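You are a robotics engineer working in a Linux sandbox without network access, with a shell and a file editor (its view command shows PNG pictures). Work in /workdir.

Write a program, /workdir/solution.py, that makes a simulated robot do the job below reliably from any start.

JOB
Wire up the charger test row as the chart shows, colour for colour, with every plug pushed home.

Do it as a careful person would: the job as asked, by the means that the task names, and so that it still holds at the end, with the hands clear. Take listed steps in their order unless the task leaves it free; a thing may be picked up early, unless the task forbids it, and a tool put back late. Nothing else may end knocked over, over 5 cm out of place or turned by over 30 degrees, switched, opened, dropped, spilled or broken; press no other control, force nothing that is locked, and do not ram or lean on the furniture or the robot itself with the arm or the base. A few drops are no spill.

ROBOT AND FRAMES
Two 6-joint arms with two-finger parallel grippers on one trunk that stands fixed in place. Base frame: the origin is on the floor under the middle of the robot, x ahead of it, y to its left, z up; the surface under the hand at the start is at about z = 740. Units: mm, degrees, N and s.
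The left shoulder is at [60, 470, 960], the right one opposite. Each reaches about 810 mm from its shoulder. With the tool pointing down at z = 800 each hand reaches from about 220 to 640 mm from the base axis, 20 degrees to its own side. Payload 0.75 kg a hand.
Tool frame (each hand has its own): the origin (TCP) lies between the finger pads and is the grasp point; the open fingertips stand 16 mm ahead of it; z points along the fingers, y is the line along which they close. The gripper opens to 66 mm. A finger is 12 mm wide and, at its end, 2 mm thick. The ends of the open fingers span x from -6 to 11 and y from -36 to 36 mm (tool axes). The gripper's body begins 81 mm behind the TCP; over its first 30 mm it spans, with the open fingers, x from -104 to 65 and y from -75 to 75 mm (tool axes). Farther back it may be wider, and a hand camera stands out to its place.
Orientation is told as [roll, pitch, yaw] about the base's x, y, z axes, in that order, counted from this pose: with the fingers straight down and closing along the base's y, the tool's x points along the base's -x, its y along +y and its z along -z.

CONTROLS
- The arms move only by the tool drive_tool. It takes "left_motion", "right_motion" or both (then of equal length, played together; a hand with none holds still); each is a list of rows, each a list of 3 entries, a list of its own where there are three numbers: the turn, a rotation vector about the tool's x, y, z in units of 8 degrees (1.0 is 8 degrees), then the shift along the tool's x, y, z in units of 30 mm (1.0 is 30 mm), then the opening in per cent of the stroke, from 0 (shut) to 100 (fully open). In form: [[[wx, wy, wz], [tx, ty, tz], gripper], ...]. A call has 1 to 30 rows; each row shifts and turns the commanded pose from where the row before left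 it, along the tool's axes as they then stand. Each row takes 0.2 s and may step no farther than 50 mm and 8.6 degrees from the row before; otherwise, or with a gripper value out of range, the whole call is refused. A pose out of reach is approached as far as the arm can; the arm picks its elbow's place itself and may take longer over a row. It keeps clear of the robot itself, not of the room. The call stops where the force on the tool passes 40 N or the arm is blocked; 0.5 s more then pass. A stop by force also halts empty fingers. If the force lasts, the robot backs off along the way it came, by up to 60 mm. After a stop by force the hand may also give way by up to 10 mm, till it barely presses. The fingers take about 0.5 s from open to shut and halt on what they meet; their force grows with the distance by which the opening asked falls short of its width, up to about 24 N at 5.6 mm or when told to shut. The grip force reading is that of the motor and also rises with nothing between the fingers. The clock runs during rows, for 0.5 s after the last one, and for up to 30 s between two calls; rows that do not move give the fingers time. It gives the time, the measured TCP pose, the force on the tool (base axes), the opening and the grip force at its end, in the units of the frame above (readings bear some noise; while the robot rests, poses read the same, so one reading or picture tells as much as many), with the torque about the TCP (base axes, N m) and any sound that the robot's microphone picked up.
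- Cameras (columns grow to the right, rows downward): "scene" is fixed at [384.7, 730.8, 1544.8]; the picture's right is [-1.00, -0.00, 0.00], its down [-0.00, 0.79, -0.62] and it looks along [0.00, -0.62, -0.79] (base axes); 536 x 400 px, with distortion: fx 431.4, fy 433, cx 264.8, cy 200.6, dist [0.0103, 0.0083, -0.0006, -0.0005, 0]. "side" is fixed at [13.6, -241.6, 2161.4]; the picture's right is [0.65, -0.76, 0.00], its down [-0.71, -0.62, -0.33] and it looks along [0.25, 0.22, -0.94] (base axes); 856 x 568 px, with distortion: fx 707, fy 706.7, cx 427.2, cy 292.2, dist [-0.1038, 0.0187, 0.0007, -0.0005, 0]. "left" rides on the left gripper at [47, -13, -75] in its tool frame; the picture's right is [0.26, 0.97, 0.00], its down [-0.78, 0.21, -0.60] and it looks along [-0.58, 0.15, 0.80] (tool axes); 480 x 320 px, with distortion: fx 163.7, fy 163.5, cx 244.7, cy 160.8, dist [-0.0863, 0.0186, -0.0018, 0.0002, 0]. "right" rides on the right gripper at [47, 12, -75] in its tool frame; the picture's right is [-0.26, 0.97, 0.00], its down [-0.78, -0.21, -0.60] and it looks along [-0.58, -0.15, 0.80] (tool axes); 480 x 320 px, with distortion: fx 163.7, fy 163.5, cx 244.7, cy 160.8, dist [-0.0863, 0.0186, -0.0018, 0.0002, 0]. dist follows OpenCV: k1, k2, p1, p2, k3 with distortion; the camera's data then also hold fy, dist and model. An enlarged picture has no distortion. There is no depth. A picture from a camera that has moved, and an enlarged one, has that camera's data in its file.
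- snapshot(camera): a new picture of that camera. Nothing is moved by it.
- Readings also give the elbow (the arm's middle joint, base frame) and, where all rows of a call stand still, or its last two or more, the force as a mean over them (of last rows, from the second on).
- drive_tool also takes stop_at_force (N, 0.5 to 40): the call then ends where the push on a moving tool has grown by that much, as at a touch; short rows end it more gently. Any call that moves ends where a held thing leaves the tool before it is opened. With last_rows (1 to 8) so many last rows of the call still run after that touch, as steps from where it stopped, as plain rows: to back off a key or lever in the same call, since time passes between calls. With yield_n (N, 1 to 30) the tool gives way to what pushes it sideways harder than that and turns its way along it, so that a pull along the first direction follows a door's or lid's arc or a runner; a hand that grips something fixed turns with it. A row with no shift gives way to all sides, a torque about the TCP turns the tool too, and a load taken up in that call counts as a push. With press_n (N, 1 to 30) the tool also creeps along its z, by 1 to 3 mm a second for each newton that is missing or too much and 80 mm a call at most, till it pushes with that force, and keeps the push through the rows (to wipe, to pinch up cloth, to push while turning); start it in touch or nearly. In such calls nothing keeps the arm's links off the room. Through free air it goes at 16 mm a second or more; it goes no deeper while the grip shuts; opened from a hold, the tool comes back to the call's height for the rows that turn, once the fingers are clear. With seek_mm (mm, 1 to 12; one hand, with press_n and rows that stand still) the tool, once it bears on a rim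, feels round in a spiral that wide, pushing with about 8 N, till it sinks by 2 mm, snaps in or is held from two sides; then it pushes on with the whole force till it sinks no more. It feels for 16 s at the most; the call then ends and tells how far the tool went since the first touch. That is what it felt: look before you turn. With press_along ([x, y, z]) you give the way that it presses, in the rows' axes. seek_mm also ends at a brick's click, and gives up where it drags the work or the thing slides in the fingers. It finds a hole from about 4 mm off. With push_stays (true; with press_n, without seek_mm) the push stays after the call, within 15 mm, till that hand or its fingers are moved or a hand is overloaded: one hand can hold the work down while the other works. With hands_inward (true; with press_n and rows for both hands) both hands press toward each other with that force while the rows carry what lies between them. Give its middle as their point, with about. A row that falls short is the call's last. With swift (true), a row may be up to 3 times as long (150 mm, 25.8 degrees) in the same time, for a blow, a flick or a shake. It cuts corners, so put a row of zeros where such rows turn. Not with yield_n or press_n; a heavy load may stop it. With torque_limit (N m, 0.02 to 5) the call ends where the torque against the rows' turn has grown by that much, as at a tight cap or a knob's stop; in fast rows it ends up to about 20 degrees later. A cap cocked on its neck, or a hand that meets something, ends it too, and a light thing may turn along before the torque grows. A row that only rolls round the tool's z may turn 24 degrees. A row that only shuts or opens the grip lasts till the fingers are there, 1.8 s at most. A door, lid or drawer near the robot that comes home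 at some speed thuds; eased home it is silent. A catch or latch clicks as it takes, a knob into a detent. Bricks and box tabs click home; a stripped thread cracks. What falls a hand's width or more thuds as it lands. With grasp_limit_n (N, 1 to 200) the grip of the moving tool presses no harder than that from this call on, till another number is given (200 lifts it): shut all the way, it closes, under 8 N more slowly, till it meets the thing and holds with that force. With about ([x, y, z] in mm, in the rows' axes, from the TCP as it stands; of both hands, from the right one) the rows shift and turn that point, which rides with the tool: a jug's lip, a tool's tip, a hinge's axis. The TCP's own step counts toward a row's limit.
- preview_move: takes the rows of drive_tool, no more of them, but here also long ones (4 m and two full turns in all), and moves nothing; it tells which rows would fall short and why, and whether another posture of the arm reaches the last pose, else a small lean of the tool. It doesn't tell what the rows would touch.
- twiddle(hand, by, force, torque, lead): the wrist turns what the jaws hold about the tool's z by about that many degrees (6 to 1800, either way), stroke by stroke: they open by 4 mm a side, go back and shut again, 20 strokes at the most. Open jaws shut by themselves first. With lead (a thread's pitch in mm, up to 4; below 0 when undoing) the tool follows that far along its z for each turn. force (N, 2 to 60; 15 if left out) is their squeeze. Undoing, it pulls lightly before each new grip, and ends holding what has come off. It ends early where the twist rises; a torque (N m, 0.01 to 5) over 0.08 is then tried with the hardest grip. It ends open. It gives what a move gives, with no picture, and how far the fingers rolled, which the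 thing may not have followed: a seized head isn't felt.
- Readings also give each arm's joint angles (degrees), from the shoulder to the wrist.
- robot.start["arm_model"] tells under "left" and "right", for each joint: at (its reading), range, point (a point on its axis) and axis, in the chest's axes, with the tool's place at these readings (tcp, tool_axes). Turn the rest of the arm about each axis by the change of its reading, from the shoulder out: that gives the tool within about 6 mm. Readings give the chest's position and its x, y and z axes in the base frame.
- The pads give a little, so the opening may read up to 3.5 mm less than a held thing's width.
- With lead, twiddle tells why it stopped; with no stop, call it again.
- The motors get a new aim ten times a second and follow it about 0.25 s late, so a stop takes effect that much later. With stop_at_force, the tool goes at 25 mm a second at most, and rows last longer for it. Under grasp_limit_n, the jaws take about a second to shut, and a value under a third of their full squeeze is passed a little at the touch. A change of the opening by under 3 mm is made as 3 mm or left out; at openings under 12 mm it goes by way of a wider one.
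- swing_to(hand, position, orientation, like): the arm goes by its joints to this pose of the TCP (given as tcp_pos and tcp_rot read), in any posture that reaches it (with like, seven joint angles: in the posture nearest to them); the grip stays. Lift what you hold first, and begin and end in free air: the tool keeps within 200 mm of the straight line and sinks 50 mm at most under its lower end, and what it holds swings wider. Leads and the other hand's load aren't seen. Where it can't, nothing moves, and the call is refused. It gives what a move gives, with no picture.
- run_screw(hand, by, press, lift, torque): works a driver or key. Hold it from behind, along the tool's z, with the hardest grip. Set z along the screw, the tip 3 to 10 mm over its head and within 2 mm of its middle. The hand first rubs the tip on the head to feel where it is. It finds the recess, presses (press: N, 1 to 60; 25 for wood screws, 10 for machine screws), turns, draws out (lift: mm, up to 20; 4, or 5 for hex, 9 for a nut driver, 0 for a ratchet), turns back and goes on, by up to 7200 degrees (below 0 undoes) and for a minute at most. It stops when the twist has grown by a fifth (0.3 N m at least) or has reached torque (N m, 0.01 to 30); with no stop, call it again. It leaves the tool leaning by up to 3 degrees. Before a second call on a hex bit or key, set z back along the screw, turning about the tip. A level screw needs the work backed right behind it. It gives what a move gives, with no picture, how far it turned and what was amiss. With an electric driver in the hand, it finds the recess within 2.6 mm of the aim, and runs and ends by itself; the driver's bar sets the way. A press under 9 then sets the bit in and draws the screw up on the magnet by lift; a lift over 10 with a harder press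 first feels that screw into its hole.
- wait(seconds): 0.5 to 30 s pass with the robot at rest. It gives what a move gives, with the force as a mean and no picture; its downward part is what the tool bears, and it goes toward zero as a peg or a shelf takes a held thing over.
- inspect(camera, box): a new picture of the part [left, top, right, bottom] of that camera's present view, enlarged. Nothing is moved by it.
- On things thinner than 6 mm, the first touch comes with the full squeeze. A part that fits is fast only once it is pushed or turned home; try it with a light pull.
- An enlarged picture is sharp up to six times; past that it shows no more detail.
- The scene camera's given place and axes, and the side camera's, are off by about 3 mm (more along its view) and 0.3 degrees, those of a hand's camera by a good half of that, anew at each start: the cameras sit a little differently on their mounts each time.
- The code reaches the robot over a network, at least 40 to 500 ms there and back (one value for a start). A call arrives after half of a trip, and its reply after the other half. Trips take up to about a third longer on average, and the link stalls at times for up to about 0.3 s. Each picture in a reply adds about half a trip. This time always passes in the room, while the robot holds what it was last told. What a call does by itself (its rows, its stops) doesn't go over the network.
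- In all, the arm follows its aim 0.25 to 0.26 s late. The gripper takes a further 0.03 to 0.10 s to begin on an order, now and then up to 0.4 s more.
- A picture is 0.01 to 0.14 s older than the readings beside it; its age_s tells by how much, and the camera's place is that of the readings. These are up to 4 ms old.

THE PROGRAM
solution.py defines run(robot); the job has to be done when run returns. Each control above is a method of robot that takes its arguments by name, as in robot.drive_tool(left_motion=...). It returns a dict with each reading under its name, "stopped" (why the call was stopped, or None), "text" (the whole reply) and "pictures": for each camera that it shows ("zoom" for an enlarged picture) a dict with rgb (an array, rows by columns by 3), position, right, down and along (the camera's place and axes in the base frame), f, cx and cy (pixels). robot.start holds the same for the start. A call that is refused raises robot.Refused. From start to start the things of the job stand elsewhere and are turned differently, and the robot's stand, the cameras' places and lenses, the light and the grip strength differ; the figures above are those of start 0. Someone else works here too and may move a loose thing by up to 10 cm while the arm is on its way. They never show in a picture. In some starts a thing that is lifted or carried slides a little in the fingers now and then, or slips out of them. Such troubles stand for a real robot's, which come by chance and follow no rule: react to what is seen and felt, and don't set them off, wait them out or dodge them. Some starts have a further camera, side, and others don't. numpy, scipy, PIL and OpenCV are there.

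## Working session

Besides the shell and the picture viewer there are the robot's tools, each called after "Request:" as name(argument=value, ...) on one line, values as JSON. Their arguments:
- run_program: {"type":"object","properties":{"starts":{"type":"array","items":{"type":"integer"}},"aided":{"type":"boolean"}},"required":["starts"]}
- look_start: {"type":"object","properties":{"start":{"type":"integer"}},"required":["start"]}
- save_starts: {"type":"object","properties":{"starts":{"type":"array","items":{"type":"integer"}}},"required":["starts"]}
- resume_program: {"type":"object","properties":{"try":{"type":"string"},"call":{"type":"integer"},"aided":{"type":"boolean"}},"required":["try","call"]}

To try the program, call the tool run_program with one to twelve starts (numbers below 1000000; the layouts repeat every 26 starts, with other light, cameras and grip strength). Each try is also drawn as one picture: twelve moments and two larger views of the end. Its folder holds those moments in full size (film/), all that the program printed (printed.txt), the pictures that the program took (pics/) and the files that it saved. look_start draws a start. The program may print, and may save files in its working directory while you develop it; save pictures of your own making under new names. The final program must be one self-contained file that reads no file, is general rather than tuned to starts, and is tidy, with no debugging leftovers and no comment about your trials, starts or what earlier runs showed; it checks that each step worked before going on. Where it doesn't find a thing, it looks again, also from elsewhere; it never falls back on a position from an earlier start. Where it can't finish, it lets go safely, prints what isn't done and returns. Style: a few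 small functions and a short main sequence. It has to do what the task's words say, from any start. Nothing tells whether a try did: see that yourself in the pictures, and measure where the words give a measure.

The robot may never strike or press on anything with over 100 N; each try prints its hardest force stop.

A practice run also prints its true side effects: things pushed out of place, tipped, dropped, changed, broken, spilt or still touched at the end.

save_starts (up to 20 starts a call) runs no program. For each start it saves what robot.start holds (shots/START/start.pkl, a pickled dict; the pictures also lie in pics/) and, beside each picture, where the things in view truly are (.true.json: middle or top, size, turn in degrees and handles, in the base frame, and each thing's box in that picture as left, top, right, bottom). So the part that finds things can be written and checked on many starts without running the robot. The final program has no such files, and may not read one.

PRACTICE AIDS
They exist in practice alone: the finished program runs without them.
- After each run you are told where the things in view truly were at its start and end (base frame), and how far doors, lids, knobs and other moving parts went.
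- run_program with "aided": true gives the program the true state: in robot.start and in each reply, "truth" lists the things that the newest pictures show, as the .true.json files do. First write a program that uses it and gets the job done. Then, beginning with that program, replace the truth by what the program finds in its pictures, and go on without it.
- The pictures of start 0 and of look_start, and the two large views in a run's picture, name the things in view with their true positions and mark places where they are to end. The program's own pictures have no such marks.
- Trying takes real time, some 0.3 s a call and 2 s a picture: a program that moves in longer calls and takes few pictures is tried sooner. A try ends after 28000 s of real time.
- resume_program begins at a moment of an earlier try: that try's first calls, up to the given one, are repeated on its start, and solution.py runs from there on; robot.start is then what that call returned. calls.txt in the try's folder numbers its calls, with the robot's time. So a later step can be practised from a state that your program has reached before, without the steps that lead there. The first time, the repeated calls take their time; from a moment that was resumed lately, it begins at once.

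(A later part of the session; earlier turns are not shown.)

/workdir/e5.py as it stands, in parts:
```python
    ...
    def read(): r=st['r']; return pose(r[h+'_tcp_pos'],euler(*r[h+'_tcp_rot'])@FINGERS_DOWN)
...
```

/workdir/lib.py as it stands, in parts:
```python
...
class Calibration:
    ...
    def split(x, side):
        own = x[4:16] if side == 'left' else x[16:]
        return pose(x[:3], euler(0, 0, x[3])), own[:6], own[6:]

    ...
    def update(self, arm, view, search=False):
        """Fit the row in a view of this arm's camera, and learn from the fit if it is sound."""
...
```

View /workdir/m1.png

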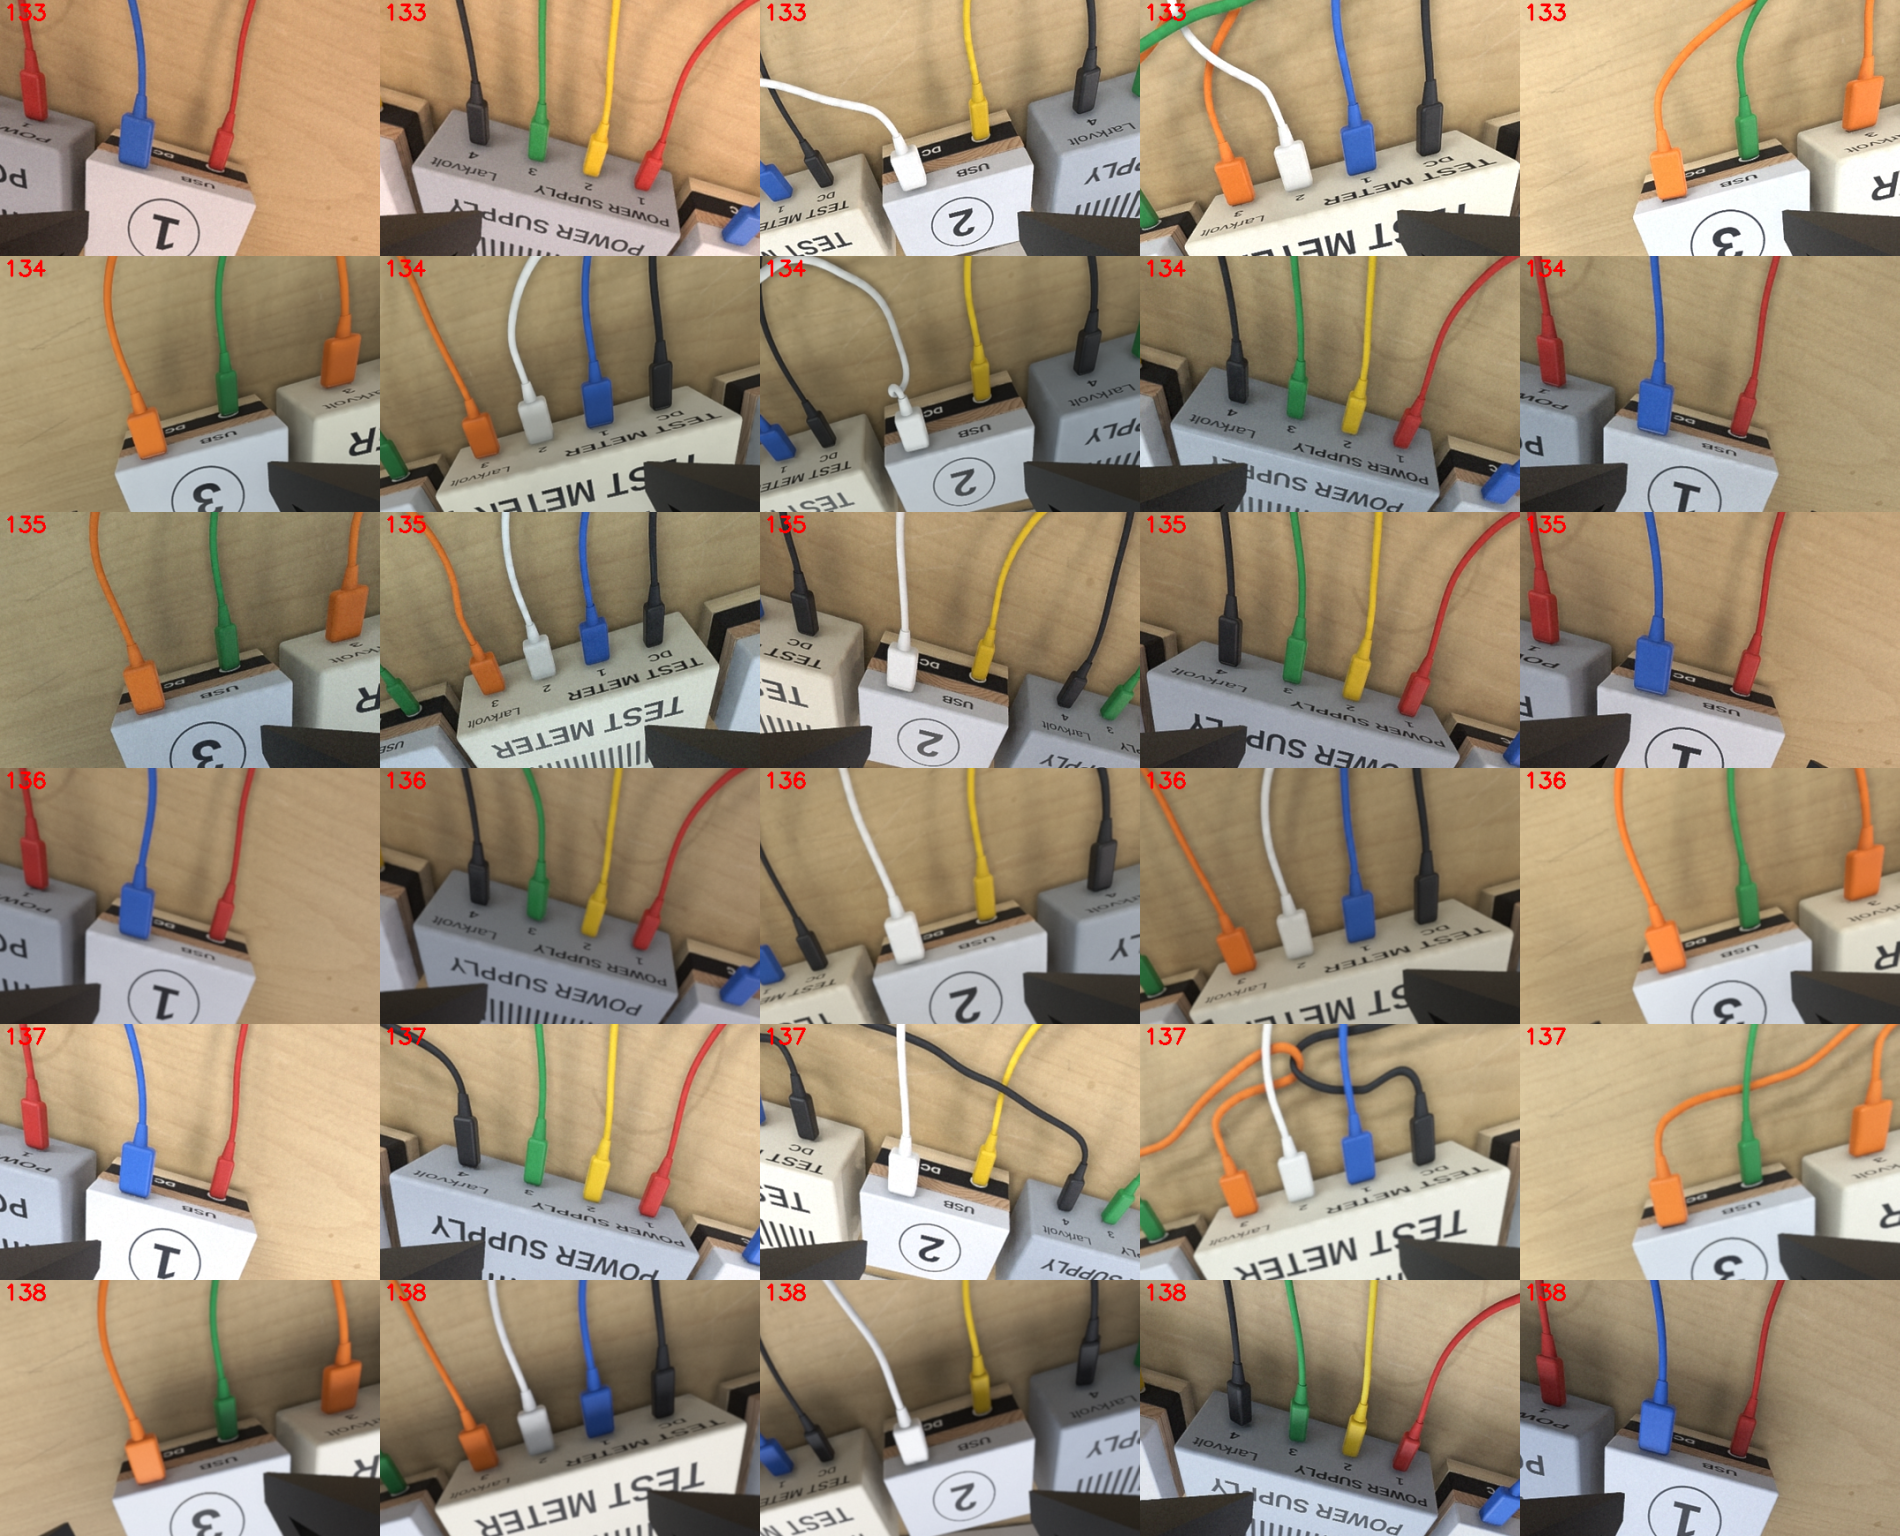

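View /workdir/m2.png

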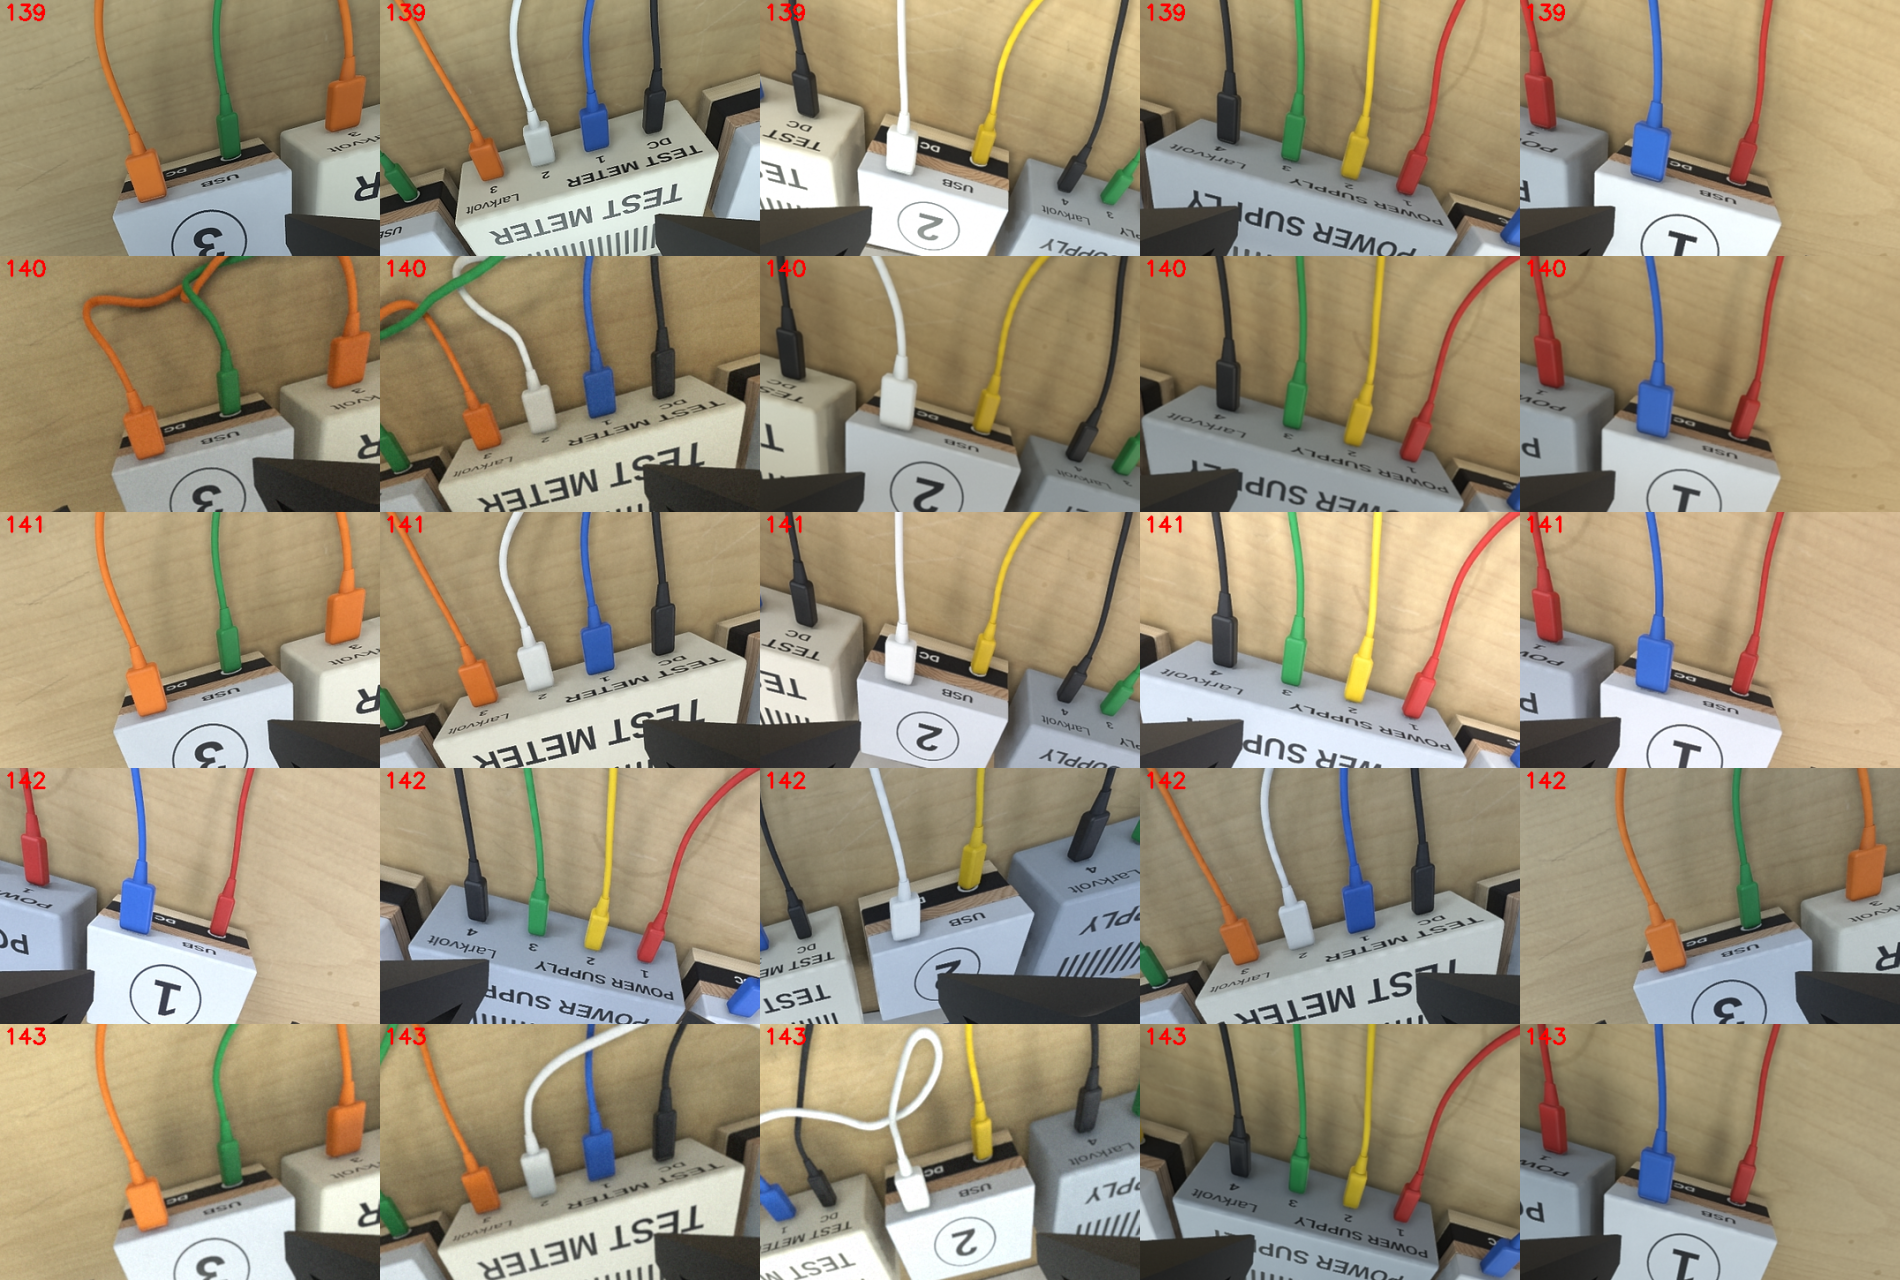

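```bash
cd /workdir && cat > r4.py <<'E'
import glob,re,sys
import numpy as np
num=lambda s:[float(x) for x in re.findall(r'-?\d+\.?\d*',s)]
rows=[]
for f in sorted(glob.glob('runs/03[6-9]*/o.txt')+glob.glob('runs/04[0-2]*/o.txt')):
    jobs=[]
    for l in open(f):
        if l.startswith('JOB'):
            j=dict(c=l.split()[1],s=l.split()[3],h=None,lay=None,kind=None,top=None,pop=False)
            if 'HOIST' in l: j['h']=num(l.split('HOIST')[1].split(')')[0])
            if 'False' not in l.split(')')[1]: j['p']=num(l.split(')')[1])[:6]
            jobs.append(j)
        elif not jobs: continue
        elif l.startswith('  plan'): jobs[-1].update(kind=l.split()[1],roll=float(l.split('lies')[1].split()[0]))
        elif l.startswith('  lay down'): jobs[-1]['lay']=num(l)
        elif l.startswith('  hoisted') and jobs[-1]['top'] is None: jobs[-1]['top']=num(l)
        elif 'HEARD pop' in l: jobs[-1]['pop']=True
    jobs=[j for j in jobs if j['kind']]
    for i,j in enumerate(jobs):
        if j['c'] in('blue','white','orange') and j['lay']:
            n=[k for k in jobs[i+1:] if k['c']==j['c'] and k['s']==j['s']][:1]
            if n: rows.append((f[5:-6],j,n[0]))
w=lambda a:(a+180)%360-180
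for c in ('blue','white','orange'):
    print(c)
    R=[(abs(w(j['lay'][5]-j['h'][5])),r,j,n) for r,j,n in rows if j['c']==c and j['h'] and j['kind']=='stage' and j['top']]
    for b,r,j,n in sorted(R,key=lambda x:x[0]):
        if c=='blue' or abs(n['roll'])>20: print(' ',r,j['s'],'bend',b,'spot',j['h'][:2],j['h'][5],'lay',j['lay'][:2],j['lay'][5],'tw',round(j['lay'][6]),'pitch',j['top'][4],'pop' if j['pop'] else '','-> roll',n['roll'],n['p'][:2],n['p'][5])
    print('  bends',np.unique([b//30*30 for b,*_ in R],return_counts=True))
E
python3 r4.py
```

```text
blue
  036_start47 -139.5, bend 0.0 spot [-120.0, -202.8] -90.0 lay [-140.0, -160.0] -90.0 tw 0 pitch -75.4  -> roll -0.8 [-126.2, -199.2] -60.0
  039_start90 -139.5, bend 0.0 spot [-180.0, -182.8] -90.0 lay [-220.0, -80.0] -90.0 tw 0 pitch -74.6  -> roll -41.4 [-189.8, -68.2] 170.0
  039_start90 -139.5, bend 0.0 spot [-180.0, -182.8] -90.0 lay [-240.0, -100.0] -90.0 tw 1 pitch -74.4  -> roll -27.2 [-231.2, -111.8] -80.0
  040_start100 -139.5, bend 0.0 spot [-180.0, -242.8] -90.0 lay [-220.0, -200.0] -90.0 tw -2 pitch -75.1  -> roll 89.3 [-245.2, -224.2] -120.0
  041_start111 -139.5, bend 0.0 spot [-135.0, -182.8] -90.0 lay [-220.0, -160.0] -90.0 tw -2 pitch -75.2  -> roll 0.8 [-225.8, -199.2] -90.0
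  042_start128 292.0, bend 0.0 spot [-180.0, 262.8] 90.0 lay [-200.0, 160.0] 90.0 tw -3 pitch -74.4  -> roll 34.2 [-198.2, 158.8] 50.0
  042_start131 292.0, bend 0.0 spot [-135.0, 222.8] 90.0 lay [-200.0, 40.0] 90.0 tw 41 pitch -20.5  -> roll 80.7 [-193.2, 27.8] 170.0
  037_start89 -139.5, bend 20.0 spot [-56.8, -213.4] -80.0 lay [-120.0, -120.0] -60.0 tw 0 pitch -74.3  -> roll -2.3 [-113.2, -146.8] -70.0
  039_start99 -139.5, bend 30.0 spot [-105.0, -182.8] -90.0 lay [-100.0, -140.0] -60.0 tw -1 pitch -75.2  -> roll -0.2 [-98.2, -140.2] -50.0
  040_start105 -139.5, bend 30.0 spot [-135.0, -202.8] -90.0 lay [-160.0, -100.0] -60.0 tw 0 pitch -75.3  -> roll 33.2 [-159.8, -123.8] -80.0
  037_start82 -139.5, bend 40.0 spot [-228.2, -173.4] -100.0 lay [-180.0, -40.0] -60.0 tw 0 pitch -75.1  -> roll -51.0 [-168.8, -48.8] -50.0
  037_start84 -139.5, bend 40.0 spot [-198.2, -133.4] -100.0 lay [-120.0, 0.0] -60.0 tw 0 pitch -74.7  -> roll 0.4 [-117.2, -4.2] -40.0
  041_start117 -139.5, bend 40.0 spot [-228.2, -173.4] -100.0 lay [-120.0, -20.0] -60.0 tw 0 pitch -75.1  -> roll 1.8 [-125.2, -18.8] -20.0
  042_start131 -139.5, bend 40.0 spot [-168.2, -193.4] -100.0 lay [-180.0, -100.0] -60.0 tw 1 pitch -75.6 pop -> roll -85.7 [-68.2, 399.2] 120.0
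  039_start89 -139.5, bend 60.0 spot [-105.0, -202.8] -90.0 lay [-100.0, -100.0] -30.0 tw 0 pitch -74.8  -> roll 0.4 [-97.2, -101.8] -20.0
  039_start99 -139.5, bend 60.0 spot [-120.0, -182.8] -90.0 lay [-100.0, -100.0] -30.0 tw -1 pitch -75.1  -> roll -0.1 [-94.8, -105.2] -30.0
  042_start125 -139.5, bend 60.0 spot [-120.0, -182.8] -90.0 lay [-100.0, -100.0] -30.0 tw 0 pitch -75.3  -> roll -2.1 [-99.2, -100.8] -30.0
  036_start44 -139.5, bend 90.0 spot [-135.0, -202.8] -90.0 lay [-100.0, -20.0] 0.0 tw 0 pitch -74.9  -> roll 0.2 [-105.2, -12.8] 20.0
  037_start85 -139.5, bend 90.0 spot [-120.0, -202.8] -90.0 lay [-140.0, -20.0] 0.0 tw 0 pitch -75.1  -> roll -8.8 [-138.2, -20.2] 0.0
  039_start96 -139.5, bend 90.0 spot [-105.0, -182.8] -90.0 lay [-120.0, 0.0] 0.0 tw 2 pitch -73.2  -> roll -0.6 [-123.2, -5.2] -20.0
  042_start122 -139.5, bend 90.0 spot [-120.0, -182.8] -90.0 lay [-120.0, 0.0] 0.0 tw 0 pitch -75.2  -> roll -0.9 [-120.2, -3.8] 0.0
  042_start131 -139.5, bend 90.0 spot [-135.0, -202.8] -90.0 lay [-100.0, 0.0] 0.0 tw 0 pitch -74.5  -> roll -66.3 [-93.8, 3.8] 10.0
  bends (array([ 0., 30., 60., 90.]), array([8, 6, 3, 5]))
white
  039_start91 -27.0, bend 0.0 spot [-75.0, 46.3] 90.0 lay [-100.0, -40.0] 90.0 tw 0 pitch -74.5  -> roll -89.9 [-110.2, -48.2] 80.0
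  040_start95 -27.0, bend 0.0 spot [-75.0, 66.3] 90.0 lay [-100.0, -140.0] 90.0 tw -1 pitch -2.4  -> roll -46.9 [-101.2, -129.8] 100.0
  041_start121 -27.0, bend 10.0 spot [-59.9, 61.0] 80.0 lay [-120.0, -120.0] 90.0 tw 0 pitch -2.5  -> roll -54.1 [-115.2, -96.8] 10.0
  041_start106 -179.5, bend 30.0 spot [-180.0, -226.3] -90.0 lay [-100.0, -140.0] -60.0 tw 3 pitch -60.4  -> roll -38.9 [-123.8, -147.8] 70.0
  041_start106 -179.5, bend 30.0 spot [-180.0, -226.3] -90.0 lay [-180.0, -40.0] -60.0 tw 1 pitch -60.5  -> roll -22.1 [-199.8, 57.8] -60.0
  041_start106 -179.5, bend 30.0 spot [-180.0, -226.3] -90.0 lay [-180.0, -40.0] -60.0 tw -4 pitch -60.2  -> roll -50.7 [-185.2, -34.8] 30.0
  bends (array([  0.,  30.,  60.,  90., 120.]), array([33, 23, 11,  5,  1]))
orange
  039_start90 -219.5, bend 0.0 spot [-60.0, -159.0] 90.0 lay [-100.0, -180.0] 90.0 tw 0 pitch -39.8  -> roll 88.6 [-106.8, -148.2] 70.0
  041_start121 -219.5, bend 30.0 spot [-60.0, -159.0] 90.0 lay [-100.0, -120.0] 60.0 tw 5 pitch -40.4  -> roll -20.7 [-110.2, -100.8] 80.0
  bends (array([ 0., 30., 60.]), array([19,  7,  1]))
```

```bash
cd /workdir && cmp solution.py old/final_043.py && echo same && wc -l solution.py && python3 -c "import ast;ast.parse(open('solution.py').read());print('parses')" && grep -nE "open\(|pickle|imwrite|imread|np\.load|np\.save|truth|start [0-9]+|TODO|DEBUG" solution.py | head -20; grep -nE "^(import|from) " solution.py; ls runs | tail -14; sed -n 1,30p solution.py; tail -60 solution.py
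```

```text
same
2176 solution.py
parses
8:from collections import Counter, namedtuple
9:from contextlib import suppress
10:from functools import lru_cache, partial
11:from itertools import combinations, product
12:from operator import itemgetter
14:import cv2
15:import numpy as np
16:from scipy.spatial import cKDTree
17:from scipy.spatial.transform import Rotation
042_start130
042_start131
043_start132
043_start133
043_start134
043_start135
043_start136
043_start137
043_start138
043_start139
043_start140
043_start141
043_start142
043_start143
"""Wire up the charger test row: each of the seven leads goes into the two sockets that the chart gives it.

The robot finds the row, calibrates its arms and hand cameras on it, and maps the leads on the bench by colour.
Lead by lead it then takes a plug, looks at how it sits in the fingers, steers it into its socket and pushes till it
snaps in. A plug that is buried or lies awkwardly is first drawn out, turned over or laid down somewhere handier.
In the end every plug is looked at, and one that is not home is pushed again or plugged in anew.
"""
from collections import Counter, namedtuple
from contextlib import suppress
from functools import lru_cache, partial
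from itertools import combinations, product
from operator import itemgetter

import cv2
import numpy as np
from scipy.spatial import cKDTree
from scipy.spatial.transform import Rotation

X, Y, Z = np.eye(3)
FINGERS_DOWN = np.diag([-1.0, 1.0, -1.0])
first = itemgetter(0)


# ---------------------------------------------------------------- geometry

def unit(v):
    return v / (np.linalg.norm(v, axis=-1, keepdims=True) + 1e-12)


def turn(vector):
        if pushable and socket in cell.repushed:
            cell.snarled.add(socket)
            pushable, way = False, staging_way(cell, colour, plug, cell.arms)
        cell.wired.add(nearest_socket(job))     # so that it is checked again, whatever happens now
        if pushable and reseat(cell, job, way):
            return
    elif not way.kind or may_tug(cell, job) and is_buried(cell, job):
        if tug(cell, job, plug[:3, 3], apply(plug, -55 * X)):
            return
    if way.kind in ('stage', 'turn') and not job.hoist:
        prepare_spot(cell, job, way)
    if way.kind:
        (turn_over if way.kind == 'turn' else carry)(cell, job, way)


def attempt(cell, step, *arguments):
    """Do a step. If it goes wrong, free the hand and give None."""
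    try:
        return step(cell, *arguments)
    except (Setback, cell.robot.Refused):
        for _ in range(2 * bool(cell.active)):
            with suppress(Setback):
                return let_go(cell.active, cell.active.opening + 10)


def wire_up(cell):
    """Work until a last look finds nothing left to do. The row is also checked whenever a plug is heard to pop out."""
    checked, pops = False, 0
    for _ in range(160):
        job = fresh_job(cell) if cell.heard('pop') == pops else None
        if job:
            checked = False
            attempt(cell, work_on, job)
        elif checked and cell.heard('pop') == pops:
            break
        else:
            pops = cell.heard('pop')
            checked = attempt(cell, check_row)


def stand_back(cell):
    for arm in cell.arms:
        cell.active = arm
        attempt(cell, lambda _: arm.park())
    cell.active = None


def report(cell):
    for colour in LEADS:
        if cell.open_sockets(colour):
            print(f'Not done: {len(cell.open_sockets(colour))} plug(s) of the {colour} lead are not home.')


def run(robot):
    cell = Cell(robot)
    if get_bearings(cell):
        survey(cell)
        wire_up(cell)
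        stand_back(cell)
    report(cell)
```

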